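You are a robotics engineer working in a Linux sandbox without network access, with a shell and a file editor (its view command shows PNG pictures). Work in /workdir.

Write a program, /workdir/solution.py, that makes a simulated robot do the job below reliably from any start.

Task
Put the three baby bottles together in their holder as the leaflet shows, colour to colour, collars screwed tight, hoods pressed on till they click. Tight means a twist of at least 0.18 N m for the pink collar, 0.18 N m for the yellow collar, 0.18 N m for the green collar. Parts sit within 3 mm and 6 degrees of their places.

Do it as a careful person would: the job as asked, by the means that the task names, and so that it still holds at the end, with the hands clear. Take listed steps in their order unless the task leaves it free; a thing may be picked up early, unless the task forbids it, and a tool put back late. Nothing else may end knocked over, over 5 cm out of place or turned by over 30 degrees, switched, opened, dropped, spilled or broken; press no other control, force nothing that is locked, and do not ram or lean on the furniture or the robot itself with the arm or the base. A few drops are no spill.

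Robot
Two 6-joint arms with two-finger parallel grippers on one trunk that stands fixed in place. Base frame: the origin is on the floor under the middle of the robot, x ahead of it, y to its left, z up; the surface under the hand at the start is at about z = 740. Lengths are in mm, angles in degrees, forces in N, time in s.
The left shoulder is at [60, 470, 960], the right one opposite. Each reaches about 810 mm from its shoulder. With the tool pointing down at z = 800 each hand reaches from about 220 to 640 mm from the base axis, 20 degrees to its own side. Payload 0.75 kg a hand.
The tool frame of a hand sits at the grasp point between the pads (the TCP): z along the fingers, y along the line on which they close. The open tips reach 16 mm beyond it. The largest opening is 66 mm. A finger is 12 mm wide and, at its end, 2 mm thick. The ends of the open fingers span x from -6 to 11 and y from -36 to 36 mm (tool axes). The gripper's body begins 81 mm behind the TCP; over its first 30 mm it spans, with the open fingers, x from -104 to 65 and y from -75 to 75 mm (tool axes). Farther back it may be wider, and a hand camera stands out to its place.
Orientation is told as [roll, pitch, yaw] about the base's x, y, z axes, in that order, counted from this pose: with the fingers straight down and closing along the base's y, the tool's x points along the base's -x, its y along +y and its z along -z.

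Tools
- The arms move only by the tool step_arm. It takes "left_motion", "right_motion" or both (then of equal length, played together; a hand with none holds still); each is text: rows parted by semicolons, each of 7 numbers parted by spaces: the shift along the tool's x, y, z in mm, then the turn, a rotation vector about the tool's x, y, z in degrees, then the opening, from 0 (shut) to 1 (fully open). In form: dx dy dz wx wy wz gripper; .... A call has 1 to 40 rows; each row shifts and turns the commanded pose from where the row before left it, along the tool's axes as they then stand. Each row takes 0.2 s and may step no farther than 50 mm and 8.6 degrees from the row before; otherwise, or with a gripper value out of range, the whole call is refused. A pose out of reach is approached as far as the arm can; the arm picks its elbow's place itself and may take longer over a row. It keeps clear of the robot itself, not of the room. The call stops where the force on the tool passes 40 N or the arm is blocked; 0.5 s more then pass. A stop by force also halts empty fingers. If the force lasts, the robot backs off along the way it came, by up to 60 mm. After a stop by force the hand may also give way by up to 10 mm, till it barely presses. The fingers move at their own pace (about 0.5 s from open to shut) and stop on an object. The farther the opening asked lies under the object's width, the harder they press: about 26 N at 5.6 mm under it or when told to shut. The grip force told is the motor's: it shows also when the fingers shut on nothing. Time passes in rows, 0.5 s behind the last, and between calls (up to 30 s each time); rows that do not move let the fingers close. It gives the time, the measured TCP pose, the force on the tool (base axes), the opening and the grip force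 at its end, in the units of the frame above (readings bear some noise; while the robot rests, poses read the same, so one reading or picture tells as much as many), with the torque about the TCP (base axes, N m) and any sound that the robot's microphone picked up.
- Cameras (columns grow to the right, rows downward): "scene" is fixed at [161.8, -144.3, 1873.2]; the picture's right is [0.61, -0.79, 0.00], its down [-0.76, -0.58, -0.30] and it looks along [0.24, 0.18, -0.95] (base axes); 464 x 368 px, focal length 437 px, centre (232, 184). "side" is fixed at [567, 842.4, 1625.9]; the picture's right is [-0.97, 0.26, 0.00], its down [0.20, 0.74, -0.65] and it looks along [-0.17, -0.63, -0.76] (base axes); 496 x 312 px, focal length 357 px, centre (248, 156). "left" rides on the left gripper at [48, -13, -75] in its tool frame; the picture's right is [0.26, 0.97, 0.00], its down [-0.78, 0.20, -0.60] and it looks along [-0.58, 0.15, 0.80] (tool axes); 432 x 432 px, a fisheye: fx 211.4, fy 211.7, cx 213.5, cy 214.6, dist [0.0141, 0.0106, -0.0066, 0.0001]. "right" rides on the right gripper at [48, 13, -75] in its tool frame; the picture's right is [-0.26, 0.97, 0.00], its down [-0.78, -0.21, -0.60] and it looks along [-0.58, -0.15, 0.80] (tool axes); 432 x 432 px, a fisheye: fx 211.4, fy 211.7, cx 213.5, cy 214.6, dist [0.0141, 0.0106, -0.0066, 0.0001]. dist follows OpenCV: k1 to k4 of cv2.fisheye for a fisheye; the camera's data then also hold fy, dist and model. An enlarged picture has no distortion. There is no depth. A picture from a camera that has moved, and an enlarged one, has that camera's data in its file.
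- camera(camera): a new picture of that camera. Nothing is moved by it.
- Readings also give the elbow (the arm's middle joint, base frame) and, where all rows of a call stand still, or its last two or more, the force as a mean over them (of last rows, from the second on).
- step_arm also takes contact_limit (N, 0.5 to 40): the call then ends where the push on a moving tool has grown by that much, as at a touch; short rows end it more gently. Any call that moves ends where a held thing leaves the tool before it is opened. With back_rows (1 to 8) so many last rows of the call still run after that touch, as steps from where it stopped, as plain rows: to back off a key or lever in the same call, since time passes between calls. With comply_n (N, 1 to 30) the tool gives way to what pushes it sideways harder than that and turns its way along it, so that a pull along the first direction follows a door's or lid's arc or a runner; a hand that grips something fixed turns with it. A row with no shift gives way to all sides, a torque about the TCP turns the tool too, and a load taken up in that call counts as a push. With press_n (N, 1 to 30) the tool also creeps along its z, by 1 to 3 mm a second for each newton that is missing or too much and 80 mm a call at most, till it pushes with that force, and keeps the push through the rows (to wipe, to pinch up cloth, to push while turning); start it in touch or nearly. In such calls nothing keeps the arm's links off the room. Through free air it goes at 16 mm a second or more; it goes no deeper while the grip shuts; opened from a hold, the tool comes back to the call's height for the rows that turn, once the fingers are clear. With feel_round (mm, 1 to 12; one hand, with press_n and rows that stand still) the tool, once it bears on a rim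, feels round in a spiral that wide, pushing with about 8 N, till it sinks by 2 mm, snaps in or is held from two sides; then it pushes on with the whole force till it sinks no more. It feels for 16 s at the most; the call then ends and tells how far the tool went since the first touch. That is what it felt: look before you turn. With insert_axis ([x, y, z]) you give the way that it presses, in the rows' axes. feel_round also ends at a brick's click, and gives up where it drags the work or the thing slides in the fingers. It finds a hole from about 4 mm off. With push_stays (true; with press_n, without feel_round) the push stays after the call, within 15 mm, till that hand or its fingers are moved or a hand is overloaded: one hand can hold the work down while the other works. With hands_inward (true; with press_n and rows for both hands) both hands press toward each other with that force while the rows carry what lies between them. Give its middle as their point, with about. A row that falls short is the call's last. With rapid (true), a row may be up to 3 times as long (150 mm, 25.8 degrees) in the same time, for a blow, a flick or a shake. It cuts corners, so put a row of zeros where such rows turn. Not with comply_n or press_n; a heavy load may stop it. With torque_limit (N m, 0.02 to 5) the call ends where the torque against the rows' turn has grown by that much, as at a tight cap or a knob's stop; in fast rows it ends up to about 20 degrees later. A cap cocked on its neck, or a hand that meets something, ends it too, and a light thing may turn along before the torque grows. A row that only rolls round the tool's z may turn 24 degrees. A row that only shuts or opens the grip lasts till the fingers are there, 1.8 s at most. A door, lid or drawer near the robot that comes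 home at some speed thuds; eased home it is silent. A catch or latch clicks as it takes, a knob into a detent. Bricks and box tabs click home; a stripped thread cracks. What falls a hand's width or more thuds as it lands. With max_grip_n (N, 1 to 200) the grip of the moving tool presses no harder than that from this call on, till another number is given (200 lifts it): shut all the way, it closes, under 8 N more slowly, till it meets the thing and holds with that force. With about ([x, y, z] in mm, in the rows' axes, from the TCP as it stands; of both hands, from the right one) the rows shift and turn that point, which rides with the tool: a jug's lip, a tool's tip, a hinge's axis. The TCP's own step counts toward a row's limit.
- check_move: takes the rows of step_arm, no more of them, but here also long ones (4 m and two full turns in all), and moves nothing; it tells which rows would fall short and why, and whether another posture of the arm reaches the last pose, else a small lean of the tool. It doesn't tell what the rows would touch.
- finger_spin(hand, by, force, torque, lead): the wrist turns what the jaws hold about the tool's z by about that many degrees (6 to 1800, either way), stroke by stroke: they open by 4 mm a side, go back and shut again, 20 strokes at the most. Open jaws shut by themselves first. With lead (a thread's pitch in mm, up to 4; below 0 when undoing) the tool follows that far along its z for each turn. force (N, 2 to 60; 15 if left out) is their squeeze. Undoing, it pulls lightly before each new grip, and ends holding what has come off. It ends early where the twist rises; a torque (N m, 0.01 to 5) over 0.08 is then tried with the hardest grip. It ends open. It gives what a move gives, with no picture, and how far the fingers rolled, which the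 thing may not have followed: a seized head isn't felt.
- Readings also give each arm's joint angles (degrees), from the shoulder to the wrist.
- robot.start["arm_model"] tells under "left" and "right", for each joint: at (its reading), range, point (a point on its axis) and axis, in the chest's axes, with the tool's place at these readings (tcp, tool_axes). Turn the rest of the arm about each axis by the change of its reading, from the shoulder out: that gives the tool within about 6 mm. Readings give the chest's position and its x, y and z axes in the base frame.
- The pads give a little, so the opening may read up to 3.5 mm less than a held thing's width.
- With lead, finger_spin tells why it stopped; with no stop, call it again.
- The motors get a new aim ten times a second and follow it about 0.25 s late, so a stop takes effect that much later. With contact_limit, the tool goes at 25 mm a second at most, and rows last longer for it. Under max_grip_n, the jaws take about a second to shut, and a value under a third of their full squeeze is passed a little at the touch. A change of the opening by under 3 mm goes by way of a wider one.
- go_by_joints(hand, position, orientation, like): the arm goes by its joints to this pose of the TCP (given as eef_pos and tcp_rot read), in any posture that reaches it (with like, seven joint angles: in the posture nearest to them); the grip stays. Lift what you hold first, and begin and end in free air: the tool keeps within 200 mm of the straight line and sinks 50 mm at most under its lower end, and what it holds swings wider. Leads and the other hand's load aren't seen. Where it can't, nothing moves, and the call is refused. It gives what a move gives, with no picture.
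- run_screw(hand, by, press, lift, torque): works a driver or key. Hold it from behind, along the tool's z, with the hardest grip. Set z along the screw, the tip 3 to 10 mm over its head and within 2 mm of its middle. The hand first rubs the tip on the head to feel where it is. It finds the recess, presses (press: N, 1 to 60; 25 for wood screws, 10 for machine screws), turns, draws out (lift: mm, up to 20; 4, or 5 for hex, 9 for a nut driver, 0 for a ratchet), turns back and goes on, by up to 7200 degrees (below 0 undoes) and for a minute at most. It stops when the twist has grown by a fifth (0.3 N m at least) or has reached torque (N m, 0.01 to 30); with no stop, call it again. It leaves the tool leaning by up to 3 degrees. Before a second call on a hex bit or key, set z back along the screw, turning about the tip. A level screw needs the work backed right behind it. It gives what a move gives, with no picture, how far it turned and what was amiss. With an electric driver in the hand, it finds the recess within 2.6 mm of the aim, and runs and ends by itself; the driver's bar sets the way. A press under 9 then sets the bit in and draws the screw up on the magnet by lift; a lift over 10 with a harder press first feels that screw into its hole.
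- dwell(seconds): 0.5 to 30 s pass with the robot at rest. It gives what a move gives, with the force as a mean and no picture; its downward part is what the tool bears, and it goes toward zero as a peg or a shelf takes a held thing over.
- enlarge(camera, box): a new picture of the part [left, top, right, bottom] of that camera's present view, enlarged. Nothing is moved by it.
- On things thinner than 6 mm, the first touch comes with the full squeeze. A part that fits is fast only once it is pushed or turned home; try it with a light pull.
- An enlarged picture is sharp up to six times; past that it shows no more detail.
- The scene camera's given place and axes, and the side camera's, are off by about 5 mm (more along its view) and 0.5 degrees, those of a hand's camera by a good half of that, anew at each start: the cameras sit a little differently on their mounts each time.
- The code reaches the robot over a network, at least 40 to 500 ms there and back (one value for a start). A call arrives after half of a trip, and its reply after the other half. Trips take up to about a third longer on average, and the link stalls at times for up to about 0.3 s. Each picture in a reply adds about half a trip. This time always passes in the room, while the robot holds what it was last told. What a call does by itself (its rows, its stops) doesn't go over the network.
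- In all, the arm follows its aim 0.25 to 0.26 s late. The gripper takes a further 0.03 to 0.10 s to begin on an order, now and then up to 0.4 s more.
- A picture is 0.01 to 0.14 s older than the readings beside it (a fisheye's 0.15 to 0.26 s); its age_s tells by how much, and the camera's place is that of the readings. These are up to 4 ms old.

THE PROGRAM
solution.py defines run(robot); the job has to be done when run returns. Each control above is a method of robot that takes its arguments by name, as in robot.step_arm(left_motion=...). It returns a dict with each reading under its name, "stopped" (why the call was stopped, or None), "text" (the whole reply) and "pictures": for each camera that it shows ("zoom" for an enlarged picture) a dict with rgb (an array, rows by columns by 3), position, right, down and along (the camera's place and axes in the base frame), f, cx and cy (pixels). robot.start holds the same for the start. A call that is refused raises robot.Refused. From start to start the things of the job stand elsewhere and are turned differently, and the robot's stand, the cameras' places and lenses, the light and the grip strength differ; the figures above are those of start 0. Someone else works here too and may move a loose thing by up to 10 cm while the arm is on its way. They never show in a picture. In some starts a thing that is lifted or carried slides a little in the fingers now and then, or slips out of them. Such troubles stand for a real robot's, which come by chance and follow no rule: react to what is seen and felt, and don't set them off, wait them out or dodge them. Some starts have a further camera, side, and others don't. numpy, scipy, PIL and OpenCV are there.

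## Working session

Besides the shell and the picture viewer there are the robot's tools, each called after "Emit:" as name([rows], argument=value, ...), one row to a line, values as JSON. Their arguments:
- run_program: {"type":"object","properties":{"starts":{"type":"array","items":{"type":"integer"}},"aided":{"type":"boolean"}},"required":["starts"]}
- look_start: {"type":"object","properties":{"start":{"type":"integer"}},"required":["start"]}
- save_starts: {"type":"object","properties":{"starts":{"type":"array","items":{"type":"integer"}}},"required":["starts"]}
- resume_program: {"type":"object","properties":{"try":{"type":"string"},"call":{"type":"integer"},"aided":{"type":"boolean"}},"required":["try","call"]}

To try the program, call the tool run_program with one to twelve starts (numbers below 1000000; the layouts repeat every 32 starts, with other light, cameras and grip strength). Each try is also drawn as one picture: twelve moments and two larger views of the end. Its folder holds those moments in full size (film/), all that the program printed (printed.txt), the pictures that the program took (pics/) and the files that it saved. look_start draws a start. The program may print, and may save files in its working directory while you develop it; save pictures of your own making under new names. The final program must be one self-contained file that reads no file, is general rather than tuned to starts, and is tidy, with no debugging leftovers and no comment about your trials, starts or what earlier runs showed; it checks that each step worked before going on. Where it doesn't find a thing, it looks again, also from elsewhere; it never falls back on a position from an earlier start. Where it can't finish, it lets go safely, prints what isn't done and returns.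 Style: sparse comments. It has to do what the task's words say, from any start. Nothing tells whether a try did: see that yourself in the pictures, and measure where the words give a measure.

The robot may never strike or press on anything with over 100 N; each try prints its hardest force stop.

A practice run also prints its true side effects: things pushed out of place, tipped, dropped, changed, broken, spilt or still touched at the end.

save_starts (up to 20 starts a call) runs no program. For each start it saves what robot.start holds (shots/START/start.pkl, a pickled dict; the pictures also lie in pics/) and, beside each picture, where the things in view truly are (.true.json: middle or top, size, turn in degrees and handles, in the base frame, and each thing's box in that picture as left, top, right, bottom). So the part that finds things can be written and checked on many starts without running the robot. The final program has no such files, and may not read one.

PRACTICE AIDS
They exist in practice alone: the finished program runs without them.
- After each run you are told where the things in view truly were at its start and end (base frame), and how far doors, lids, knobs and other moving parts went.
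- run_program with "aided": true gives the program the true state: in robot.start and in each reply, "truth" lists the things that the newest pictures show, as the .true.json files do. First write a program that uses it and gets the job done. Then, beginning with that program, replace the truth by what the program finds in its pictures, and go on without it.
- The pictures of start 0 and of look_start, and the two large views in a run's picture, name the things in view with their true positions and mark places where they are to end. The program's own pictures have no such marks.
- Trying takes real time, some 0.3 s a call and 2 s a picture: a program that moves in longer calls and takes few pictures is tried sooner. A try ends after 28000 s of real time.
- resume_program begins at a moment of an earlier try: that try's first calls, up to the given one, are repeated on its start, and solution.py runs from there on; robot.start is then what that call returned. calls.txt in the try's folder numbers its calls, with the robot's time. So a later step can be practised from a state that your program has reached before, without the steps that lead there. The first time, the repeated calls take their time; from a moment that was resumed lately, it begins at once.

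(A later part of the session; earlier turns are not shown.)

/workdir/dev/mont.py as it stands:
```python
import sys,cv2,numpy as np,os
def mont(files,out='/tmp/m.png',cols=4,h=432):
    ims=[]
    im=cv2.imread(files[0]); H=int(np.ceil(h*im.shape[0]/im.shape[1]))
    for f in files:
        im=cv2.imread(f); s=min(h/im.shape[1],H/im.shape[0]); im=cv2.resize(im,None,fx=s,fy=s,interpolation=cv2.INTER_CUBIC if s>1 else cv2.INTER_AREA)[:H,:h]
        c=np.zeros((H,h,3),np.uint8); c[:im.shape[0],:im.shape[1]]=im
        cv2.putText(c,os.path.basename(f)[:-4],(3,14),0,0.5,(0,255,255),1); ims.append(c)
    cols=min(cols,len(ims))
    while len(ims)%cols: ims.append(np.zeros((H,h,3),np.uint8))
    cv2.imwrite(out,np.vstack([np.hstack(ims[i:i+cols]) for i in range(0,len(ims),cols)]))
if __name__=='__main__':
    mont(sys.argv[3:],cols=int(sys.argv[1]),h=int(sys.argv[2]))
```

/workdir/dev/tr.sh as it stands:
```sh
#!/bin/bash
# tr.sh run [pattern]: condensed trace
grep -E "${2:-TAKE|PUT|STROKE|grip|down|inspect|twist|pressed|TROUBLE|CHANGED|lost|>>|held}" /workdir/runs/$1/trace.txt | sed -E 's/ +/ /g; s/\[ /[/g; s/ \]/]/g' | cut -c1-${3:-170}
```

Emit:
run_program(starts=[32,35,36,38,40,43,44,45,46,47], aided=true)

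```text
start 32: the program ran to its end; ended at 1079 s after 566 calls; force stops 0; side effects: none; picture: runs/026_start32/film.png
truly, at the start (base frame, mm): bottle holder middle [290.0, 150.0, 759.0], turned -86.0 degrees; pink-banded feeding bottle middle [544.0, 248.0, 792.0], turned 57.0 degrees; vent tube middle [719.0, 346.0, 774.0], turned 12.0 degrees; teat middle [557.0, -60.0, 759.0], turned 161.0 degrees; yellow-banded feeding bottle middle [354.0, 559.0, 792.0], turned -54.0 degrees; vent tube middle [431.0, 179.0, 774.0], turned 90.0 degrees; teat middle [495.0, 117.0, 759.0], turned 63.0 degrees; green-banded feeding bottle middle [494.0, 21.0, 792.0], turned -52.0 degrees; vent tube middle [325.0, 345.0, 774.0], turned 135.0 degrees; teat middle [607.0, -209.0, 759.0], turned -33.0 degrees; pink collar middle [404.0, -145.0, 752.0], turned -14.0 degrees; pink hood middle [387.0, -267.0, 764.0], turned 19.0 degrees; yellow collar middle [399.0, -17.0, 752.0], turned -175.0 degrees; yellow hood middle [706.0, -258.0, 764.0], turned -162.0 degrees; green collar middle [289.0, -302.0, 752.0], turned -8.0 degrees; green hood middle [593.0, 152.0, 764.0], turned -95.0 degrees
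truly, at the end (base frame, mm): bottle holder middle [288.0, 150.0, 759.0], turned -86.0 degrees; pink-banded feeding bottle middle [281.0, 238.0, 804.0], turned -25.0 degrees; vent tube middle [294.0, 64.0, 834.0], turned -142.0 degrees; teat middle [289.0, 151.0, 883.0], turned -166.0 degrees; yellow-banded feeding bottle middle [288.0, 151.0, 804.0], turned -128.0 degrees; vent tube middle [280.0, 237.0, 834.0], turned 15.0 degrees; teat middle [280.0, 237.0, 883.0], turned -8.0 degrees; green-banded feeding bottle middle [294.0, 63.0, 804.0], turned -73.0 degrees; vent tube middle [289.0, 151.0, 834.0], turned 98.0 degrees; teat middle [294.0, 63.0, 883.0], turned 9.0 degrees; pink collar middle [281.0, 238.0, 857.0], turned 116.0 degrees; pink hood middle [281.0, 238.0, 887.0], turned -38.0 degrees; yellow collar middle [288.0, 151.0, 857.0], turned 5.0 degrees; yellow hood middle [288.0, 151.0, 887.0], turned -115.0 degrees; green collar middle [294.0, 63.0, 857.0], turned 123.0 degrees; green hood middle [294.0, 63.0, 887.0], turned -118.0 degrees
Trying again: the teat would not go down.
Planning anew: the pink hood has moved.
All three bottles are assembled.

start 35: the program ran to its end; ended at 1114 s after 500 calls; force stops 0; side effects: none; picture: runs/026_start35/film.png
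truly, at the start (base frame, mm): bottle holder middle [520.0, 300.0, 759.0], turned -90.0 degrees; pink-banded feeding bottle middle [440.0, 640.0, 792.0], turned 46.0 degrees; vent tube middle [341.0, 634.0, 774.0], turned -70.0 degrees; teat middle [494.0, -146.0, 759.0], turned 48.0 degrees; yellow-banded feeding bottle middle [467.0, 762.0, 792.0], turned -67.0 degrees; vent tube middle [675.0, 649.0, 774.0], turned -110.0 degrees; teat middle [299.0, 206.0, 759.0], turned 64.0 degrees; green-banded feeding bottle middle [407.0, 508.0, 792.0], turned -76.0 degrees; vent tube middle [408.0, 425.0, 774.0], turned 153.0 degrees; teat middle [479.0, -29.0, 759.0], turned 120.0 degrees; pink collar middle [592.0, -60.0, 752.0], turned 99.0 degrees; pink hood middle [500.0, 89.0, 764.0], turned 1.0 degrees; yellow collar middle [350.0, 303.0, 752.0], turned -15.0 degrees; yellow hood middle [405.0, -1.0, 764.0], turned -13.0 degrees; green collar middle [381.0, 215.0, 752.0], turned 51.0 degrees; green hood middle [632.0, 183.0, 764.0], turned 73.0 degrees
truly, at the end (base frame, mm): bottle holder middle [521.0, 301.0, 759.0], turned -90.0 degrees; pink-banded feeding bottle middle [520.0, 389.0, 804.0], turned 5.0 degrees; vent tube middle [520.0, 214.0, 834.0], turned 128.0 degrees; yellow-banded feeding bottle middle [520.0, 301.0, 804.0], turned -133.0 degrees; vent tube middle [519.0, 301.0, 834.0], turned -153.0 degrees; teat middle [519.0, 301.0, 883.0], turned 81.0 degrees; green-banded feeding bottle middle [519.0, 214.0, 804.0], turned -130.0 degrees; vent tube middle [520.0, 389.0, 834.0], turned 146.0 degrees; teat middle [520.0, 389.0, 883.0], turned 147.0 degrees; pink collar middle [520.0, 389.0, 857.0], turned -37.0 degrees; pink hood middle [520.0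, 389.0, 887.0], turned 26.0 degrees; yellow collar middle [520.0, 301.0, 857.0], turned 165.0 degrees; yellow hood middle [520.0, 301.0, 887.0], turned 10.0 degrees; green collar middle [519.0, 214.0, 857.0], turned -143.0 degrees; green hood middle [519.0, 214.0, 887.0], turned 56.0 degrees
Trying again: the vent isn't where it was.
All three bottles are assembled.

start 36: the program ran to its end; ended at 1561 s after 1021 calls; force stops 1, the hardest at 44 N; side effects: feed collar green is still touched; picture: runs/026_start36/film.png
truly, at the start (base frame, mm): bottle holder middle [501.0, 202.0, 759.0], turned -82.0 degrees; pink-banded feeding bottle middle [479.0, 457.0, 792.0], turned -67.0 degrees; vent tube middle [501.0, 537.0, 774.0], turned -97.0 degrees; teat middle [630.0, 186.0, 759.0], turned 97.0 degrees; yellow-banded feeding bottle middle [594.0, 636.0, 792.0], turned -77.0 degrees; vent tube middle [314.0, 457.0, 774.0], turned 35.0 degrees; teat middle [371.0, -133.0, 759.0], turned -179.0 degrees; green-banded feeding bottle middle [324.0, 309.0, 792.0], turned 70.0 degrees; vent tube middle [367.0, 385.0, 774.0], turned -80.0 degrees; teat middle [400.0, -28.0, 759.0], turned 79.0 degrees; pink collar middle [639.0, -115.0, 752.0], turned 167.0 degrees; pink hood middle [522.0, -140.0, 764.0], turned 54.0 degrees; yellow collar middle [505.0, -14.0, 752.0], turned 19.0 degrees; yellow hood middle [406.0, -235.0, 764.0], turned -3.0 degrees; green collar middle [340.0, 151.0, 752.0], turned -12.0 degrees; green hood middle [651.0, -223.0, 764.0], turned -46.0 degrees
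truly, at the end (base frame, mm): bottle holder middle [486.0, 213.0, 759.0], turned -87.0 degrees; pink-banded feeding bottle middle [481.0, 301.0, 804.0], turned -84.0 degrees; vent tube middle [485.0, 213.0, 834.0], turned -132.0 degrees; teat middle [60.0, 624.0, 1071.0], turned -156.0 degrees; yellow-banded feeding bottle middle [485.0, 212.0, 804.0], turned -132.0 degrees; vent tube middle [52.0, 589.0, 1037.0], turned -82.0 degrees; teat middle [625.0, 191.0, 751.0], turned -89.0 degrees; green-banded feeding bottle middle [48.0, 567.0, 1017.0], turned -174.0 degrees; vent tube middle [481.0, 302.0, 834.0], turned -78.0 degrees; teat middle [424.0, 269.0, 758.0], turned 119.0 degrees; pink collar middle [639.0, -115.0, 752.0], turned 167.0 degrees; pink hood middle [522.0, -140.0, 764.0], turned 54.0 degrees; yellow collar middle [505.0, -14.0, 752.0], turned 19.0 degrees; yellow hood middle [406.0, -235.0, 764.0], turned -3.0 degrees; green collar middle [56.0, 609.0, 1058.0], turned 133.0 degrees; green hood middle [651.0, -223.0, 764.0], turned -46.0 degrees
Trying again: the left hand is blocked.
Trying again: the left arm was stopped: stopped in row 12 (left hand): the force on the tool passed its limit at 44 N (the readings are from after the stop); the commanded pose is now the measured one.
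Trying again: the green collar would not go down.
Trying again: the green collar would not go down.
Trying again: the green collar would not go down.
Trying again: the green collar would not go down.
Trying again: the green collar would not go down.
Trying again: the green collar would not go down.
Trying again: the green collar would not go down.
Trying again: the green collar would not go down.
Trying again: the green collar would not go down.
Trying again: the green collar would not go down.
Trying again: the green collar would not go down.
Trying again: the green collar would not go down.
Trying again: the green collar would not go down.
Trying again: the green collar would not go down.
Trying again: the green collar would not go down.
Trying again: the green collar would not go down.
Trying again: the green collar would not go down.
Trying again: the green collar would not go down.
Not done: fitting the pink collar, fitting the pink hood, fitting the yellow collar, fitting the yellow hood, fitting the green collar, fitting the green hood.

start 38: the program ran to its end; ended at 1117 s after 561 calls; force stops 0; side effects: none; picture: runs/026_start38/film.png
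truly, at the start (base frame, mm): bottle holder middle [474.0, 164.0, 759.0], turned 97.0 degrees; pink-banded feeding bottle middle [662.0, 351.0, 792.0], turned -81.0 degrees; vent tube middle [655.0, 211.0, 774.0], turned -46.0 degrees; teat middle [584.0, -172.0, 759.0], turned -109.0 degrees; yellow-banded feeding bottle middle [491.0, 587.0, 792.0], turned -158.0 degrees; vent tube middle [436.0, 436.0, 774.0], turned 6.0 degrees; teat middle [334.0, 43.0, 759.0], turned -81.0 degrees; green-banded feeding bottle middle [333.0, 301.0, 792.0], turned -172.0 degrees; vent tube middle [326.0, 405.0, 774.0], turned -126.0 degrees; teat middle [401.0, -150.0, 759.0], turned 165.0 degrees; pink collar middle [447.0, -324.0, 752.0], turned -66.0 degrees; pink hood middle [625.0, -46.0, 764.0], turned 39.0 degrees; yellow collar middle [351.0, -236.0, 752.0], turned -29.0 degrees; yellow hood middle [530.0, -71.0, 764.0], turned 92.0 degrees; green collar middle [637.0, 52.0, 752.0], turned 86.0 degrees; green hood middle [327.0, 181.0, 764.0], turned 5.0 degrees
truly, at the end (base frame, mm): bottle holder middle [473.0, 164.0, 759.0], turned 98.0 degrees; pink-banded feeding bottle middle [486.0, 77.0, 804.0], turned -137.0 degrees; vent tube middle [486.0, 77.0, 834.0], turned -104.0 degrees; teat middle [486.0, 76.0, 883.0], turned -70.0 degrees; yellow-banded feeding bottle middle [472.0, 164.0, 804.0], turned 137.0 degrees; vent tube middle [473.0, 164.0, 834.0], turned -44.0 degrees; teat middle [462.0, 251.0, 883.0], turned -42.0 degrees; green-banded feeding bottle middle [462.0, 251.0, 804.0], turned -160.0 degrees; vent tube middle [462.0, 251.0, 834.0], turned -17.0 degrees; teat middle [472.0, 164.0, 883.0], turned 173.0 degrees; pink collar middle [486.0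, 77.0, 857.0], turned 158.0 degrees; pink hood middle [486.0, 77.0, 887.0], turned 51.0 degrees; yellow collar middle [472.0, 164.0, 857.0], turned 171.0 degrees; yellow hood middle [472.0, 164.0, 887.0], turned 138.0 degrees; green collar middle [462.0, 251.0, 857.0], turned -137.0 degrees; green hood middle [462.0, 251.0, 887.0], turned 28.0 degrees
Planning anew: the bottle has moved.
Trying again: the green collar isn't where it was.
All three bottles are assembled.

start 40: the program ran to its end; ended at 1234 s after 610 calls; force stops 1, the hardest at 40 N; side effects: none; picture: runs/026_start40/film.png
truly, at the start (base frame, mm): bottle holder middle [503.0, 88.0, 759.0], turned -88.0 degrees; pink-banded feeding bottle middle [328.0, 406.0, 792.0], turned -90.0 degrees; vent tube middle [407.0, 400.0, 774.0], turned -81.0 degrees; teat middle [635.0, -169.0, 759.0], turned -99.0 degrees; yellow-banded feeding bottle middle [459.0, 544.0, 792.0], turned 31.0 degrees; vent tube middle [390.0, 183.0, 774.0], turned -69.0 degrees; teat middle [370.0, -10.0, 759.0], turned 71.0 degrees; green-banded feeding bottle middle [384.0, 265.0, 792.0], turned 84.0 degrees; vent tube middle [295.0, 299.0, 774.0], turned 112.0 degrees; teat middle [361.0, -120.0, 759.0], turned -136.0 degrees; pink collar middle [600.0, -256.0, 752.0], turned 32.0 degrees; pink hood middle [369.0, -199.0, 764.0], turned 22.0 degrees; yellow collar middle [489.0, -220.0, 752.0], turned 2.0 degrees; yellow hood middle [446.0, -314.0, 764.0], turned -47.0 degrees; green collar middle [377.0, 102.0, 752.0], turned 77.0 degrees; green hood middle [492.0, -100.0, 764.0], turned 2.0 degrees
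truly, at the end (base frame, mm): bottle holder middle [502.0, 89.0, 759.0], turned -88.0 degrees; pink-banded feeding bottle middle [499.0, 177.0, 804.0], turned -122.0 degrees; teat middle [504.0, -1.0, 883.0], turned -104.0 degrees; yellow-banded feeding bottle middle [502.0, 89.0, 804.0], turned -27.0 degrees; vent tube middle [499.0, 177.0, 834.0], turned -77.0 degrees; teat middle [502.0, 89.0, 883.0], turned 85.0 degrees; green-banded feeding bottle middle [504.0, 0.0, 804.0], turned 49.0 degrees; vent tube middle [505.0, 0.0, 834.0], turned -150.0 degrees; teat middle [499.0, 177.0, 883.0], turned -125.0 degrees; pink collar middle [499.0, 177.0, 857.0], turned -100.0 degrees; pink hood middle [499.0, 177.0, 887.0], turned 69.0 degrees; yellow collar middle [502.0, 89.0, 857.0], turned -134.0 degrees; yellow hood middle [502.0, 89.0, 887.0], turned -2.0 degrees; green collar middle [504.0, 0.0, 857.0], turned -130.0 degrees; green hood middle [504.0, 0.0, 887.0], turned 2.0 degrees
Trying again: the teat isn't where it was.
Trying again: the right hand is blocked.
All three bottles are assembled.

start 43: the program ran to its end; ended at 365 s after 218 calls; force stops 0; side effects: none; picture: runs/026_start43/film.png
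truly, at the start (base frame, mm): bottle holder middle [442.0, 126.0, 759.0], turned 85.0 degrees; pink-banded feeding bottle middle [284.0, 266.0, 792.0], turned 110.0 degrees; vent tube middle [595.0, 589.0, 774.0], turned 42.0 degrees; teat middle [528.0, -228.0, 759.0], turned 13.0 degrees; yellow-banded feeding bottle middle [429.0, 436.0, 792.0], turned 110.0 degrees; vent tube middle [349.0, 579.0, 774.0], turned 147.0 degrees; teat middle [631.0, -131.0, 759.0], turned 124.0 degrees; green-banded feeding bottle middle [620.0, 485.0, 792.0], turned 131.0 degrees; vent tube middle [292.0, 446.0, 774.0], turned -18.0 degrees; teat middle [284.0, -120.0, 759.0], turned -161.0 degrees; pink collar middle [312.0, 122.0, 752.0], turned 139.0 degrees; pink hood middle [456.0, -131.0, 764.0], turned 16.0 degrees; yellow collar middle [345.0, -297.0, 752.0], turned -31.0 degrees; yellow hood middle [551.0, -96.0, 764.0], turned 111.0 degrees; green collar middle [440.0, -315.0, 752.0], turned -3.0 degrees; green hood middle [561.0, 62.0, 764.0], turned 26.0 degrees
truly, at the end (base frame, mm): bottle holder middle [442.0, 126.0, 759.0], turned 85.0 degrees; pink-banded feeding bottle middle [434.0, 37.0, 804.0], turned 111.0 degrees; vent tube middle [442.0, 127.0, 834.0], turned -16.0 degrees; teat middle [528.0, -228.0, 759.0], turned 13.0 degrees; yellow-banded feeding bottle middle [441.0, 127.0, 804.0], turned -9.0 degrees; vent tube middle [449.0, 213.0, 834.0], turned 87.0 degrees; teat middle [631.0, -131.0, 759.0], turned 124.0 degrees; green-banded feeding bottle middle [449.0, 213.0, 804.0], turned 95.0 degrees; vent tube middle [402.0, 392.0, 753.0], turned 6.0 degrees; teat middle [284.0, -120.0, 759.0], turned -161.0 degrees; pink collar middle [312.0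, 122.0, 752.0], turned 139.0 degrees; pink hood middle [456.0, -131.0, 764.0], turned 16.0 degrees; yellow collar middle [345.0, -297.0, 752.0], turned -31.0 degrees; yellow hood middle [551.0, -96.0, 764.0], turned 111.0 degrees; green collar middle [440.0, -315.0, 752.0], turned -3.0 degrees; green hood middle [561.0, 62.0, 764.0], turned 26.0 degrees
Trying again: the vent isn't where it was.
Trying again: no hand can bring the vent to its place.
Trying again: no hand can bring the vent to its place.
Trying again: no hand can bring the vent to its place.
Trying again: no hand can bring the vent to its place.
Trying again: no hand can bring the vent to its place.
Trying again: no hand can bring the vent to its place.
Trying again: no hand can bring the vent to its place.
Trying again: no hand can bring the vent to its place.
Trying again: no hand can bring the vent to its place.
Trying again: no hand can bring the vent to its place.
Trying again: no hand can bring the vent to its place.
Trying again: no hand can bring the vent to its place.
Trying again: no hand can bring the vent to its place.
Trying again: no hand can bring the vent to its place.
Trying again: no hand can bring the vent to its place.
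Trying again: no hand can bring the vent to its place.
Trying again: no hand can bring the vent to its place.
Trying again: no hand can bring the vent to its place.
Trying again: no hand can bring the vent to its place.
Not done: fitting the pink vent, fitting the pink teat, fitting the pink collar, fitting the pink hood, fitting the yellow teat, fitting the yellow collar, fitting the yellow hood, fitting the green teat, fitting the green collar, fitting the green hood.

start 44: the program ran to its end; ended at 1766 s after 760 calls; force stops 0; side effects: none; picture: runs/026_start44/film.png
truly, at the start (base frame, mm): bottle holder middle [563.0, 222.0, 759.0], turned -86.0 degrees; pink-banded feeding bottle middle [514.0, 678.0, 792.0], turned -102.0 degrees; vent tube middle [331.0, 552.0, 774.0], turned 9.0 degrees; teat middle [397.0, -186.0, 759.0], turned -10.0 degrees; yellow-banded feeding bottle middle [445.0, 587.0, 792.0], turned -102.0 degrees; vent tube middle [358.0, 376.0, 774.0], turned -159.0 degrees; teat middle [383.0, 263.0, 759.0], turned -54.0 degrees; green-banded feeding bottle middle [447.0, 397.0, 792.0], turned 67.0 degrees; vent tube middle [370.0, 443.0, 774.0], turned -10.0 degrees; teat middle [292.0, -92.0, 759.0], turned -77.0 degrees; pink collar middle [530.0, -222.0, 752.0], turned 13.0 degrees; pink hood middle [404.0, -60.0, 764.0], turned -94.0 degrees; yellow collar middle [412.0, 25.0, 752.0], turned -133.0 degrees; yellow hood middle [567.0, -93.0, 764.0], turned -28.0 degrees; green collar middle [305.0, 8.0, 752.0], turned 67.0 degrees; green hood middle [535.0, 0.0, 764.0], turned 49.0 degrees
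truly, at the end (base frame, mm): bottle holder middle [563.0, 222.0, 759.0], turned -86.0 degrees; pink-banded feeding bottle middle [557.0, 310.0, 804.0], turned -166.0 degrees; teat middle [284.0, 104.0, 871.0], turned 72.0 degrees; yellow-banded feeding bottle middle [284.0, 104.0, 792.0], turned -127.0 degrees; vent tube middle [284.0, 104.0, 822.0], turned -116.0 degrees; teat middle [557.0, 311.0, 883.0], turned -85.0 degrees; green-banded feeding bottle middle [568.0, 134.0, 804.0], turned 61.0 degrees; vent tube middle [556.0, 310.0, 834.0], turned 21.0 degrees; teat middle [568.0, 133.0, 883.0], turned -26.0 degrees; pink collar middle [557.0, 310.0, 857.0], turned -22.0 degrees; pink hood middle [404.0, -60.0, 764.0], turned -94.0 degrees; yellow collar middle [284.0, 104.0, 851.0], turned -86.0 degrees; yellow hood middle [567.0, -93.0, 764.0], turned -28.0 degrees; green collar middle [305.0, 8.0, 752.0], turned 67.0 degrees; green hood middle [535.0, 0.0, 764.0], turned 49.0 degrees
Trying again: the yellow collar doesn't sit right.
Trying again: the teat doesn't sit right.
Trying again: the vent doesn't sit right.
Trying again: the bottle doesn't sit right.
Trying again: the bottle isn't where it was.
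Trying again: the grip on the bottle is wrong.
Trying again: the grip on the bottle is wrong.
Trying again: the grip on the bottle is wrong.
Trying again: the grip on the bottle is wrong.
Trying again: the grip on the bottle is wrong.
Trying again: the bottle isn't where it was.
Trying again: the yellow collar slipped out of the fingers.
Trying again: the bottle isn't where it was.
Trying again: the bottle isn't where it was.
Trying again: the bottle isn't where it was.
Trying again: the bottle isn't where it was.
Trying again: the bottle isn't where it was.
Trying again: the bottle isn't where it was.
Trying again: the bottle isn't where it was.
Trying again: the bottle isn't where it was.
Not done: fitting the pink hood, fitting the yellow bottle, fitting the yellow vent, fitting the yellow teat, fitting the yellow collar, fitting the yellow hood, fitting the green collar, fitting the green hood.

start 45: the program ran to its end; ended at 379 s after 200 calls; force stops 0; side effects: none; picture: runs/026_start45/film.png
truly, at the start (base frame, mm): bottle holder middle [422.0, 144.0, 759.0], turned -89.0 degrees; pink-banded feeding bottle middle [439.0, 481.0, 792.0], turned 109.0 degrees; vent tube middle [327.0, 462.0, 774.0], turned 156.0 degrees; teat middle [298.0, -105.0, 759.0], turned 50.0 degrees; yellow-banded feeding bottle middle [342.0, 369.0, 792.0], turned -145.0 degrees; vent tube middle [599.0, 448.0, 753.0], turned -80.0 degrees; teat middle [371.0, -42.0, 759.0], turned 86.0 degrees; green-banded feeding bottle middle [529.0, 212.0, 792.0], turned 79.0 degrees; vent tube middle [450.0, 381.0, 774.0], turned -69.0 degrees; teat middle [477.0, -67.0, 759.0], turned 109.0 degrees; pink collar middle [448.0, -266.0, 752.0], turned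 -108.0 degrees; pink hood middle [513.0, -174.0, 764.0], turned 159.0 degrees; yellow collar middle [300.0, 11.0, 752.0], turned -12.0 degrees; yellow hood middle [625.0, -320.0, 764.0], turned 23.0 degrees; green collar middle [407.0, -173.0, 752.0], turned 80.0 degrees; green hood middle [678.0, -180.0, 764.0], turned -77.0 degrees
truly, at the end (base frame, mm): bottle holder middle [422.0, 144.0, 759.0], turned -89.0 degrees; pink-banded feeding bottle middle [422.0, 231.0, 804.0], turned 72.0 degrees; vent tube middle [422.0, 232.0, 834.0], turned 120.0 degrees; teat middle [298.0, -105.0, 759.0], turned 50.0 degrees; yellow-banded feeding bottle middle [422.0, 144.0, 804.0], turned -170.0 degrees; vent tube middle [599.0, 448.0, 753.0], turned -80.0 degrees; teat middle [371.0, -42.0, 759.0], turned 86.0 degrees; green-banded feeding bottle middle [424.0, 57.0, 804.0], turned 79.0 degrees; vent tube middle [421.0, 144.0, 834.0], turned -106.0 degrees; teat middle [477.0, -67.0, 759.0], turned 109.0 degrees; pink collar middle [448.0, -266.0, 752.0], turned -108.0 degrees; pink hood middle [513.0, -174.0, 764.0], turned 159.0 degrees; yellow collar middle [300.0, 11.0, 752.0], turned -12.0 degrees; yellow hood middle [625.0, -320.0, 764.0], turned 23.0 degrees; green collar middle [407.0, -173.0, 752.0], turned 80.0 degrees; green hood middle [678.0, -180.0, 764.0], turned -77.0 degrees
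Trying again: no hand can bring the vent to its place.
Trying again: no hand can bring the vent to its place.
Trying again: no hand can bring the vent to its place.
Trying again: no hand can bring the vent to its place.
Trying again: no hand can bring the vent to its place.
Trying again: no hand can bring the vent to its place.
Trying again: no hand can bring the vent to its place.
Trying again: no hand can bring the vent to its place.
Trying again: no hand can bring the vent to its place.
Trying again: no hand can bring the vent to its place.
Trying again: no hand can bring the vent to its place.
Trying again: no hand can bring the vent to its place.
Trying again: no hand can bring the vent to its place.
Trying again: no hand can bring the vent to its place.
Trying again: no hand can bring the vent to its place.
Trying again: no hand can bring the vent to its place.
Trying again: no hand can bring the vent to its place.
Trying again: no hand can bring the vent to its place.
Trying again: no hand can bring the vent to its place.
Trying again: no hand can bring the vent to its place.
Not done: fitting the pink teat, fitting the pink collar, fitting the pink hood, fitting the yellow teat, fitting the yellow collar, fitting the yellow hood, fitting the green vent, fitting the green teat, fitting the green collar, fitting the green hood.

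start 46: the program ran to its end; ended at 1965 s after 1586 calls; force stops 0; side effects: none; picture: runs/026_start46/film.png
truly, at the start (base frame, mm): bottle holder middle [465.0, 168.0, 759.0], turned -91.0 degrees; pink-banded feeding bottle middle [256.0, 256.0, 792.0], turned 96.0 degrees; vent tube middle [308.0, 142.0, 774.0], turned -61.0 degrees; teat middle [468.0, -65.0, 759.0], turned -89.0 degrees; yellow-banded feeding bottle middle [385.0, 515.0, 792.0], turned -26.0 degrees; vent tube middle [678.0, 475.0, 774.0], turned -63.0 degrees; teat middle [499.0, -141.0, 759.0], turned 122.0 degrees; green-banded feeding bottle middle [343.0, 421.0, 792.0], turned 6.0 degrees; vent tube middle [416.0, 366.0, 774.0], turned 10.0 degrees; teat middle [299.0, -207.0, 759.0], turned 122.0 degrees; pink collar middle [411.0, -203.0, 752.0], turned 133.0 degrees; pink hood middle [267.0, -45.0, 764.0], turned -84.0 degrees; yellow collar middle [350.0, 8.0, 752.0], turned -20.0 degrees; yellow hood middle [643.0, -226.0, 764.0], turned 124.0 degrees; green collar middle [586.0, 60.0, 752.0], turned -111.0 degrees; green hood middle [575.0, 233.0, 764.0], turned -55.0 degrees
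truly, at the end (base frame, mm): bottle holder middle [465.0, 168.0, 759.0], turned -91.0 degrees; pink-banded feeding bottle middle [289.0, 321.0, 792.0], turned 98.0 degrees; vent tube middle [308.0, 142.0, 774.0], turned -61.0 degrees; teat middle [468.0, -65.0, 759.0], turned -89.0 degrees; yellow-banded feeding bottle middle [465.0, 167.0, 804.0], turned 130.0 degrees; vent tube middle [678.0, 475.0, 774.0], turned -63.0 degrees; teat middle [499.0, -141.0, 759.0], turned 122.0 degrees; green-banded feeding bottle middle [464.0, 80.0, 804.0], turned -30.0 degrees; vent tube middle [416.0, 366.0, 774.0], turned 10.0 degrees; teat middle [299.0, -207.0, 759.0], turned 122.0 degrees; pink collar middle [411.0, -203.0, 752.0], turned 133.0 degrees; pink hood middle [267.0, -45.0, 764.0], turned -84.0 degrees; yellow collar middle [350.0, 8.0, 752.0], turned -20.0 degrees; yellow hood middle [643.0, -226.0, 764.0], turned 124.0 degrees; green collar middle [586.0, 60.0, 752.0], turned -111.0 degrees; green hood middle [575.0, 233.0, 764.0], turned -55.0 degrees
Trying again: the bottle isn't where it was.
Not done: fitting the pink bottle, fitting the pink vent, fitting the pink teat, fitting the pink collar, fitting the pink hood, fitting the yellow vent, fitting the yellow teat, fitting the yellow collar, fitting the yellow hood, fitting the green vent, fitting the green teat, fitting the green collar, fitting the green hood.

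start 47: the program ran to its end; ended at 1126 s after 516 calls; force stops 0; side effects: none; picture: runs/026_start47/film.png
truly, at the start (base frame, mm): bottle holder middle [407.0, 43.0, 759.0], turned 171.0 degrees; pink-banded feeding bottle middle [296.0, 284.0, 792.0], turned 0.0 degrees; vent tube middle [430.0, 347.0, 774.0], turned -114.0 degrees; teat middle [435.0, -267.0, 759.0], turned 78.0 degrees; yellow-banded feeding bottle middle [473.0, 456.0, 792.0], turned -33.0 degrees; vent tube middle [659.0, 340.0, 774.0], turned -116.0 degrees; teat middle [616.0, 72.0, 759.0], turned 96.0 degrees; green-banded feeding bottle middle [366.0, 211.0, 792.0], turned 94.0 degrees; vent tube middle [382.0, 428.0, 774.0], turned 15.0 degrees; teat middle [308.0, -146.0, 759.0], turned -40.0 degrees; pink collar middle [534.0, -169.0, 752.0], turned -6.0 degrees; pink hood middle [545.0, -267.0, 764.0], turned 4.0 degrees; yellow collar middle [469.0, 164.0, 752.0], turned -34.0 degrees; yellow hood middle [355.0, -324.0, 764.0], turned -165.0 degrees; green collar middle [392.0, -195.0, 752.0], turned 167.0 degrees; green hood middle [690.0, -237.0, 764.0], turned -35.0 degrees
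truly, at the end (base frame, mm): bottle holder middle [407.0, 44.0, 759.0], turned 171.0 degrees; pink-banded feeding bottle middle [494.0, 31.0, 804.0], turned -146.0 degrees; vent tube middle [319.0, 56.0, 834.0], turned -176.0 degrees; teat middle [319.0, 55.0, 883.0], turned 119.0 degrees; yellow-banded feeding bottle middle [406.0, 43.0, 804.0], turned -89.0 degrees; vent tube middle [494.0, 31.0, 834.0], turned -115.0 degrees; teat middle [494.0, 31.0, 883.0], turned 72.0 degrees; green-banded feeding bottle middle [319.0, 56.0, 804.0], turned 58.0 degrees; vent tube middle [406.0, 43.0, 834.0], turned -28.0 degrees; teat middle [407.0, 43.0, 883.0], turned -72.0 degrees; pink collar middle [494.0, 31.0, 857.0], turned -167.0 degrees; pink hood middle [494.0, 31.0, 887.0], turned 28.0 degrees; yellow collar middle [406.0, 43.0, 857.0], turned 120.0 degrees; yellow hood middle [406.0, 43.0, 887.0], turned 135.0 degrees; green collar middle [319.0, 56.0, 857.0], turned -33.0 degrees; green hood middle [319.0, 56.0, 887.0], turned 1.0 degrees
Planning anew: the teat has moved.
Planning anew: the teat has moved.
Trying again: the left hand is blocked.
All three bottles are assembled.
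```

```bash
cd /workdir; rm -rf src_026; cp -r src src_026; for r in 32 35 36 38 40 44 47; do echo == $r; grep -E "blocked \[|felt|went since|PUT (teat|.* collar|.* hood)" runs/026_start$r/trace.txt | sed -E 's/ +/ /g; s/\[ /[/g; s/ \]/]/g' | awk '/PUT/{k=$3" "$4; sub(/ \[.*/,"",k)} /blocked/{printf "%s %s B%s %s %s", $1,k,$3,$4,$5} /went since/{sub(/.*step_arm/,""); sub(/the (left|right) tool went since the first touch:/,""); printf " {%s}", substr($0,1,110)} /felt/&&!/>>/{print " ->",$3,$4,$5,"F",$8,$NF}' | head -12; done
```

```text
== 32
[220] teat B[1.7 -1.1 7.3] {  [-1.2, 0.8, 0.0]} -> [-0.6 1. 3.4] F 8.2] 17.5
[357] yellow collar B[3.3 -1.4 15.] {  [-5.5, 0.5, -2.5]} -> [-2.2 -0.6 12.5] F 8.1] 17.5
[362] yellow collar B[1. -3.8 10.9] {  [0.3, 3.5, -10.5] | stopped in row 3 (left hand): it sank and bears again, or is held from two sides; the co} -> [1.1 -2.2 0.1] F 1.6] 4.2
== 35
[395] pink collar B[-0.1 0.5 14.1] {  [4.4, -0.3, -6.6]} -> [4. 0.5 7.1] F 6.8] 18.1
== 36
[226] green collar B[1.3 -1.4 14.5] {  [-3.2, -0.9, -7.0]} -> [-2.1 -2.1 7.1] F 10.4] 17.6
[231] green collar B[-1.7 -3.4 8.] { left hand out of reach, approached as far as the arm can: row 3 (row 3: the arm is stretched; short by 0.0 mm} -> [3.4 -4.3 1.] F 6.6] 17.7
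== 38
[421] green collar B[-0. -0.8 15.3] {  [1.9, 1.7, -15.5] | stopped in row 3 (left hand): it sank and bears again, or is held from two sides; the co} -> [1.6 0.9 -0.2] F 1.4] 7.0
[426] green collar B[0.4 0.2 4.5] {  [0.2, -0.6, -0.5]} -> [1.9 -1.3 -0.4] F 6.5] 19.0
[489] green hood B[1.7 -2.1 6.9] {  [0.7, -0.5, -1.6] | heard: snap | stopped in row 3 (left hand): it sank and bears again, or is held from two} -> [1.1 -1.1 -0.3] F 3.2] 3.1
[551] pink hood B[0.5 2. 4.3] {  [1.4, 3.0, -0.8] | heard: snap | stopped in row 3 (right hand): it sank and bears again, or is held from two} -> [4.4 8.5 1.6] F 1.5] 4.6
== 40
[581] yellow hood B[1. -0.6 6.5] {  [5.0, -2.2, -7.4] | heard: snap | stopped in row 3 (left hand): it sank and bears again, or is held from two} -> [7.4 -4. -1.] F 3.] 7.3
== 44
[326] yellow collar B[1. -1.2 14.5] {  [-1.5, -0.7, -15.3] | stopped in row 3 (left hand): it sank and bears again, or is held from two sides; the } -> [-0.3 -1.6 -0.7] F 0.4] 5.9
[331] yellow collar B[0.4 -0.3 5.] {  [-0.4, 0.0, -1.3]} -> [3.9 -2.3 -1.6] F 9.1] 19.6
== 47
[275] green collar B[0.2 1.7 14.9] {  [-0.2, -1.4, -0.5]} -> [0.1 -0.8 -0.6] F 9.] 19.1
```

```bash
cd /workdir; python3 dev/sum.py p 026_start{32,35,38,40,47} | sed -E 's/\| [0-9]+:[bv][0-9]+ ok//g' | cut -c1-700; dev/tr.sh 026_start36 "TAKE|PUT|STROKE|grip|down|inspect|twist|TROUBLE|CHANGED|>>|held|felt|blocked|truth" 200 | awk -F'[][]' '$2>=215 && $2<=290'
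```

```text
026_start32       | 147:t0 SLID149[0.70 0.79 2.5mm 3°] (1.2 -1.8 4 F8) (2.0 -1.9 4 F6) (2.9 -1.5 4 F10) (0.7 -1.8 4 F9) (1.0 -0.5 3 F9) (0.8 -1.4 3 F8) (2.8 -1.2 3 F9) (1.4 -0.2 3 F9) 
  !189 the teat would not go down
   | 203:t0 (2.5 -1.2 4 F9) (2.3 -1.3 4 F9) (0.3 1.1 3 F9) (2.5 -1.2 2 F14) | 245:t18 SLID247[0.69 0.75 0.6mm 0°] ok | 263:t24 SLID265[0.70 0.77 0.8mm 0°] ok | 281:c6 ok | 297:c6 ok | 352:c12 ok | 415:c0 ok 
  !489 the pink hood has moved
   | 497:h0 SLID499[0.88 0.97 0.4mm 2°] ok | 515:h12 ok | 534:h30 ok | 554:h30 ok
026_start35 | 35:h30 (-0.2 0.2 1 F6)     
  !121 the vent isn't where it was
     | 186:t0 ok | 206:t0 ok | 224:t0 ok | 242:t24 ok | 261:c6 ok | 316:c0 ok | 372:c30 ok | 390:c0 SLID399[0.42 0.62 1.1mm 13°] ok | 448:h12 ok | 469:h6 ok | 489:h6 ok
026_start38 
  !30 the bottle has moved
         | 155:t0 ok | 176:t0 ok | 195:t0 ok | 216:t12 ok | 234:t12 ok | 253:c0 ok | 274:c6 ok | 336:c0 ok | 355:c12 ok | 415:c51 ok 
  !438 the green collar isn't where it was
   | 484:h0 ok | 507:h12 (0.7 0.4 2 F10) | 525:h6 ok | 545:h41 SLID547[0.82 0.88 0.2mm 0°] SLID555[0.64 0.83 1.6mm 4°] ok
026_start40   | 71:b0 (1.8 -0.3 25 F-1) (-0.4 -0.8 0 F10)    | 155:t0 ok | 174:t6 ok | 192:t12 ok 
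  !205 the teat isn't where it was
   | 226:t24 ok | 246:c24 ok 
  !262 the right hand is blocked
   | 352:c0 ok | 372:c12 ok | 446:c12 ok | 464:c6 ok | 520:h0 (0.9 1.0 1 F8) | 538:h6 ok | 557:h0 (-0.3 -1.6 -1 F8) | 575:h12 ok | 599:h30 ok
026_start47       
  !146 the teat has moved
   
  !148 the teat has moved
   | 156:t18 ok | 174:t12 ok | 195:t36 ok | 214:c6 ok | 270:c12 ok | 338:c6 ok | 356:c18 ok 
  !370 the left hand is blocked
   | 448:h18 ok | 467:h0 (-0.3 -0.9 0 F8) | 485:h18 ok | 505:h30 SLID507[0.85 0.93 1.0mm 2°] ok
[220] grip 52.7 [-0.2 -1.4 0.5] col(341 152 740 y-12 t0)
[221] PUT green collar [513.6 114.1 851.] tilt 12 way 324 cost 0.8
[223] held 0.78 0.78 [0.3 -0.2 -0.6] [-0.1 0.3 0.] [0. 0. 0.] [-0. 0. 0.]
[225] held 0.70 0.70 [-0.3 0.1 0.8] [-0.1 0.2 0.] [0. 0. 0.] [-0. 0. 0.]
[226] blocked [1.3 -1.4 14.5] [1. -1.3 7.1] rad -38
[228] >> step_arm the left tool went since the first touch: [-3.2, -0.9, -7.0]
[229] felt [-2.1 -2.1 7.1] [4.9 -2.7 10.4] took 17.6
[230] held 0.48 0.67 [0.9 -0.6 3.] [-0.7 -1.6 0.] [0.7 -0.8 0.3] [-7.7 -8. -0.1]
[230] truth tea(513 108 863 y101 t5) tub(512 113 799 y159 t5) bot(512 113 752 y69 t1) col(510 112 853 y5 t14)
[231] blocked [-1.7 -3.4 8.] [-8.7 7. 10.] rad -38
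[233] >> step_arm left hand out of reach, approached as far as the arm can: row 3 (row 3: the arm is stretched; short by 0.0 mm and 0.0 degrees) | the left tool went since the first touch: [4.5, -0.7,
[234] felt [3.4 -4.3 1.] [-2.2 1.7 6.6] took 17.7
[235] held 0.37 0.66 [-0.3 -0.1 4.5] [-2.1 -1.9 -0.] [1.5 -0.6 0.5] [-4.5 -8.5 0.1]
[235] truth tea(515 110 864 y104 t3) tub(515 111 800 y160 t3) bot(514 112 751 y68 t3) col(515 111 849 y9 t12)
[235] down [4.4 -4.9 6.1] [-2.2 1.7 6.6] 
[237] held 0.49 0.61 [-1.1 0.5 0.3] [-1.5 -1.7 -0.] [1.2 -0.3 -0.1] [-1.7 -4.4 0.1]
[238] TROUBLE the left hand is blocked
[250] PUT green collar [290. 55. 740.] tilt -25 way 252 cost 2.8
[252] >> step_arm stopped in row 12 (left hand): the force on the tool passed its limit at 44 N (the readings are from after the stop); the commanded pose is now the measured one
[252] TROUBLE the left arm was stopped: stopped in row 12 (left hand): the force on the tool passed its limit at 44 N (the readings are from after the stop); the commanded pose is now the measured one
[265] PUT green collar [290. 55. 740.] tilt -25 way 252 cost 2.8
[268] held 0.00 0.00 [0. 0.1 0.] [-0. 0. 0.] [0. 0. 0.] [-0. 0. 0.]
[270] down [-1.3 -1.8 5.1] [-0.4 -0.8 12.6] 
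[273] down [1.4 1.1 5.2] [-4.9 10.4 10.8] 
[276] down [0.7 0.3 5.1] [-5.4 11.7 11.] 
[279] down [1.5 -1.6 5.1] [-2.4 5.8 9.] 
[282] down [0.4 1.8 5.] [-1.4 1.4 12.7] 
[285] down [-1.8 -0.7 5.2] [-6.7 12.8 9.9] 
[288] down [-0.6 -0.1 5.1] [-0.7 -3.5 13.6] 
```

```bash
cd /workdir; dev/tr.sh 026_start44 "TAKE|PUT|STROKE|grip|down|inspect|twist|TROUBLE|CHANGED|>>|held|felt|blocked|truth|confirm" 200 | awk -F'[][]' '$2>=318 && $2<=385'
```

```text
[319] grip 51.4 [0.6 -0.2 0.6] col(413 25 741 y-133 t0)
[320] PUT yellow collar [557.5 225.5 851.] tilt 12 way 336 cost 0.3
[322] held 0.70 0.70 [1.3 -0.4 -0.2] [-0.2 -0.2 -0.] [0. 0. 0.] [-0. 0. -0.]
[325] held 0.72 0.72 [-0.2 0. 0.8] [-0. 0.1 0.] [0. 0. 0.] [-0. 0. -0.]
[326] blocked [1. -1.2 14.5] [1.1 -1.8 6.2] rad -26
[328] >> step_arm the left tool went since the first touch: [-1.5, -0.7, -15.3] | stopped in row 3 (left hand): it sank and bears again, or is held from two sides; the commanded pose is now the measur
[329] felt [-0.3 -1.6 -0.7] [-2.3 0.9 0.4] took 5.9
[330] held 0.72 0.72 [-0.2 0.1 0.4] [0.1 0.6 0.] [0. 0. 0.] [-0. 0. 0.]
[330] truth hol(563 222 740 y-86 t0) tea(561 219 864 y49 t1) bot(562 221 752 y-137 t1) tub(562 220 800 y-136 t1) col(561 220 851 y-98 t1)
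[331] blocked [0.4 -0.3 5.] [10.8 -5.7 -1.8] rad -26
[333] >> step_arm the left tool went since the first touch: [-0.4, 0.0, -1.3]
[334] felt [3.9 -2.3 -1.6] [5.5 -1.7 9.1] took 19.6
[335] held 0.68 0.79 [-0.1 0.1 0.8] [1.3 2.7 0.] [-1.1 0.4 0.6] [2.4 3.7 0.]
[335] truth hol(563 222 740 y-86 t0) tea(565 219 864 y48 t2) bot(564 221 752 y-138 t2) tub(565 219 800 y-137 t2) col(565 220 850 y-99 t2)
[336] down [2.1 -1.5 -1.2] [-0.3 1.6 25.7] 
[340] inspect yellow collar 0.67 [-2.2 -6.1 6.3] 4.2 0.09 hol(563 222 740 y-86 t0) tea(560 214 869 y51 t5) bot(562 219 756 y-135 t5) tub(561 218 805 y-135 t5) col(560 215 855 y-95 t5)
[342] inspect yellow collar 0.41 [-2. -6. 6.1] 4.0 0.06 hol(563 222 740 y-86 t0)
[344] inspect yellow collar 0.29 [-2. -6. 6.] 4.2 0.05 hol(563 222 740 y-86 t0)
[344] TROUBLE the yellow collar doesn't sit right
[348] inspect teat 0.07 [-4. 1.7 -1.9] 1.8 0.02 hol(563 222 740 y-86 t0)
[350] inspect teat 0.07 [-2.7 4.8 -2.8] 2.2 0.05 hol(563 222 740 y-86 t0)
[352] inspect teat 0.05 [-2.5 4.6 -2.7] 2.0 0.03 hol(563 222 740 y-86 t0)
[352] TROUBLE the teat doesn't sit right
[356] inspect vent 0.00 [0.8 -0.1 0.5] 1.0 0.00 hol(563 222 740 y-86 t0)
[358] inspect vent 0.04 [2.6 -0. 0.5] 2.8 0.01 hol(563 222 740 y-86 t0)
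[360] inspect vent 0.02 [2. -0.7 0.] 2.1 0.01 hol(563 222 740 y-86 t0)
[360] TROUBLE the vent doesn't sit right
[364] inspect bottle 0.07 [-1.1 -3.7 0.9] 6.5 0.04 hol(563 222 740 y-86 t0)
[366] inspect bottle 0.09 [1.9 4.2 -1.4] 12.0 0.07 hol(563 222 740 y-86 t0)
[368] inspect bottle 0.10 [3. 0.1 -1.] 5.1 0.07 hol(563 222 740 y-86 t0)
[368] TROUBLE the bottle doesn't sit right
```

```bash
cd /workdir; dev/tr.sh 026_start46 "TAKE|PUT|grip|down|inspect|TROUBLE|CHANGED|>>|confirm|found|missed" 150 | awk -F'[][]' '$2>=55 && $2<=150'; python3 - <<'E'
import re,collections
print(collections.Counter(re.sub(r'\[\d+\] ','',l)[:12] for l in open('/workdir/runs/026_start46/trace.txt')).most_common(8))
E
```

```text
[67] found bottle [467.6 812.7 767.1] 90
[69] missed bottle [469.3 812.2 768.] 1
[69] found bottle [190.3 789.6 766.5] 89
[71] missed bottle [192.9 793.2 769.] 2
[71] TAKE bottle [341.4 419.9 739.2] 0 left tilt 6 way 348 cost 42.1
[73] found bottle [383.6 513.6 739.8] 0
[73] confirm 0.78 0.78 [-0.1 0. 0.4] 0
[76] confirm 0.80 0.80 [0. 0.1 0.] 0
[77] grip 37.0 [0.5 0.4 -0.8] bot(343 421 740 y6 t0)
[78] PUT bottle [461.7 78.6 752.] tilt 6 way 312 cost 0.3
[85] down [-0.1 0.1 0.5] [-4. 3.5 8.] 
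[89] inspect bottle 0.85 [0.3 -0.1 -0.1] 0.6 0.84 bot(464 80 752 y-30 t0)
[89] TAKE bottle [383.4 513.7 739.8] 0 left tilt 41 way 264 cost 10.3
[91] confirm 0.84 0.84 [0. 0.1 0.1] 0
[94] confirm 0.85 0.62 [-0.2 -0.4 -0.1] 0
[95] grip 37.4 [-0.2 -0.4 -0.9] bot(385 515 740 y-26 t0)
[96] PUT bottle [462.5 166.6 752.] tilt 41 way 60 cost 4.1
[104] down [0.2 -0.7 -0.1] [0.7 -2.4 10.4] 
[108] inspect bottle 0.74 [0.6 -0.9 -0.1] 0.5 0.75 hol(465 168 740 y-91 t0) bot(465 167 752 y130 t0)
[108] TAKE bottle [253.5 254.7 739.9] 0 left tilt 41 way 240 cost 10.9
[111] missed bottle [253.4 254.6 739.9] 0
[111] confirm 0.01 0.03 [-0.6 3.1 -0.8] 0
[111] TROUBLE the bottle isn't where it was
[125] found bottle [384.9 813.6 767.] 90
[127] missed bottle [382.7 813.3 767.8] 1
[138] found bottle [462.9 813.5 767.1] 90
[140] missed bottle [466.7 813.1 768.] 2
[('seen 0.5 Tru', 352), ('found bottle', 121), ('seen 0.11 Tr', 114), ('missed bottl', 110), ('seen 0.12 Tr', 5), ('found vent [', 3), ('found teat [', 3), ('TAKE bottle ', 3)]
```

```bash
cd /workdir; ls runs/026_start46/ | grep scene | head -5; dev/tr.sh 026_start46 "TAKE|PUT|TROUBLE|CHANGED|found|missed|seen" 170 | awk -F'[][]' '$2<=71' | grep -E "bottle|seen" | cut -c1-200 | head -30; python3 dev/mont.py 2 800 runs/026_start46/v0013_scene.jpg runs/026_start46/v0125_scene.jpg runs/026_start46/v0111_left.jpg runs/026_start46/v0127_left.jpg
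```

```text
v0013_scene.jpg
v0041_scene.jpg
v0054_scene.jpg
v0067_scene.jpg
v0125_scene.jpg
[13] seen 0.5 True 
[13] seen 0.5 True pr:94 yr:97 gr:79
[13] found bottle [470. 812.8 767.1] 90
[13] found bottle [257. 253.7 740.] 0
[13] found bottle [344.3 419.4 740.] 0
[13] seen 0.5 True pr:95 yr:97 gr:79 b:93 b:85 b:79 v:87 v:88 v:77 t:85 t:81 t:83 pc:80 yc:87 gc:77 ph:97 yh:100 gh:98
[15] seen 5.34 True gr:71 t:72 t:79 t:70 pc:80 yc:78 gc:74 yh:68
[17] seen 0.65 True pr:93 yr:85 gr:80 b:63 b:64 v:82 v:81 t:73 yc:43 gc:76 ph:96 gh:97
[19] seen 0.25 True t:80 t:84 t:43 pc:77 yc:71 gc:87 ph:89 yh:62
[22] seen 5.34 True pr:85 yr:92 gr:78 b:65 b:99 v:81 v:72 v:85 yc:77 gc:77 ph:92 yh:83 gh:94
[24] seen 0.48 True yr:87 gr:79 b:98 b:100 v:50 t:88 t:83 pc:76 yc:72 gc:74 ph:76 yh:89 gh:88
[26] seen 0.34 True pr:86 yr:93 gr:81 b:100 b:25 v:72 v:69 t:92 t:84 pc:78 gc:86 yh:73 gh:98
[28] seen 0.27 True pr:87 yr:76 b:25 b:73 v:74 v:88
[28] seen 0.5 True pr:95 yr:97 gr:79 b:90 b:85 b:80 v:80 v:88 v:77 t:85 t:82 t:83 pc:80 yc:88 gc:78 ph:96 yh:100 gh:98
[30] seen 0.28 True b:26
[41] seen 0.5 True pr:94 yr:97 gr:79 b:84 b:79 v:80 v:88 v:78 t:85 t:81 t:84 pc:80 yc:87 gc:75 ph:97 yh:100 gh:98
[41] found bottle [463.2 813. 767.1] 90
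[41] seen 0.5 True pr:94 yr:97 gr:79 b:93 b:84 b:79 v:80 v:88 v:78 t:85 t:81 t:84 pc:80 yc:87 gc:76 ph:97 yh:100 gh:98
[41] seen 0.5 True pr:95 yr:97 gr:77 b:93 b:84 b:79 v:80 v:88 v:78 t:85 t:82 t:84 pc:80 yc:87 gc:76 ph:97 yh:100 gh:98
[43] seen 0.31 True b:3
[43] missed bottle [467.5 812.3 768.] 0
[54] seen 0.5 True pr:95 yr:98 gr:78 b:84 b:80 v:80 v:88 v:77 t:83 t:82 t:82 pc:81 yc:87 gc:74 ph:96 yh:100 gh:96
[54] found bottle [467.6 812.8 767.1] 90
[54] seen 0.5 True pr:95 yr:97 gr:78 b:90 b:84 b:80 v:80 v:88 v:78 t:83 t:82 t:82 pc:81 yc:87 gc:74 ph:96 yh:100 gh:96
[54] seen 0.5 True pr:94 yr:97 gr:77 b:93 b:84 b:80 v:80 v:88 v:77 t:83 t:82 t:82 pc:81 yc:87 gc:74 ph:96 yh:100 gh:96
[56] seen 0.27 True b:25
[67] seen 0.5 True pr:95 yr:96 gr:81 b:84 b:79 v:79 v:88 v:79 t:85 t:80 t:81 pc:80 yc:88 gc:75 ph:98 yh:100 gh:96
[67] found bottle [467.6 812.7 767.1] 90
[67] seen 0.5 True pr:95 yr:96 gr:81 b:90 b:85 b:79 v:79 v:88 v:79 t:85 t:80 t:81 pc:80 yc:89 gc:76 ph:98 yh:100 gh:96
[67] seen 0.5 True pr:96 yr:96 gr:81 b:90 b:85 b:79 v:79 v:88 v:79 t:85 t:80 t:81 pc:80 yc:88 gc:76 ph:98 yh:100 gh:96
```

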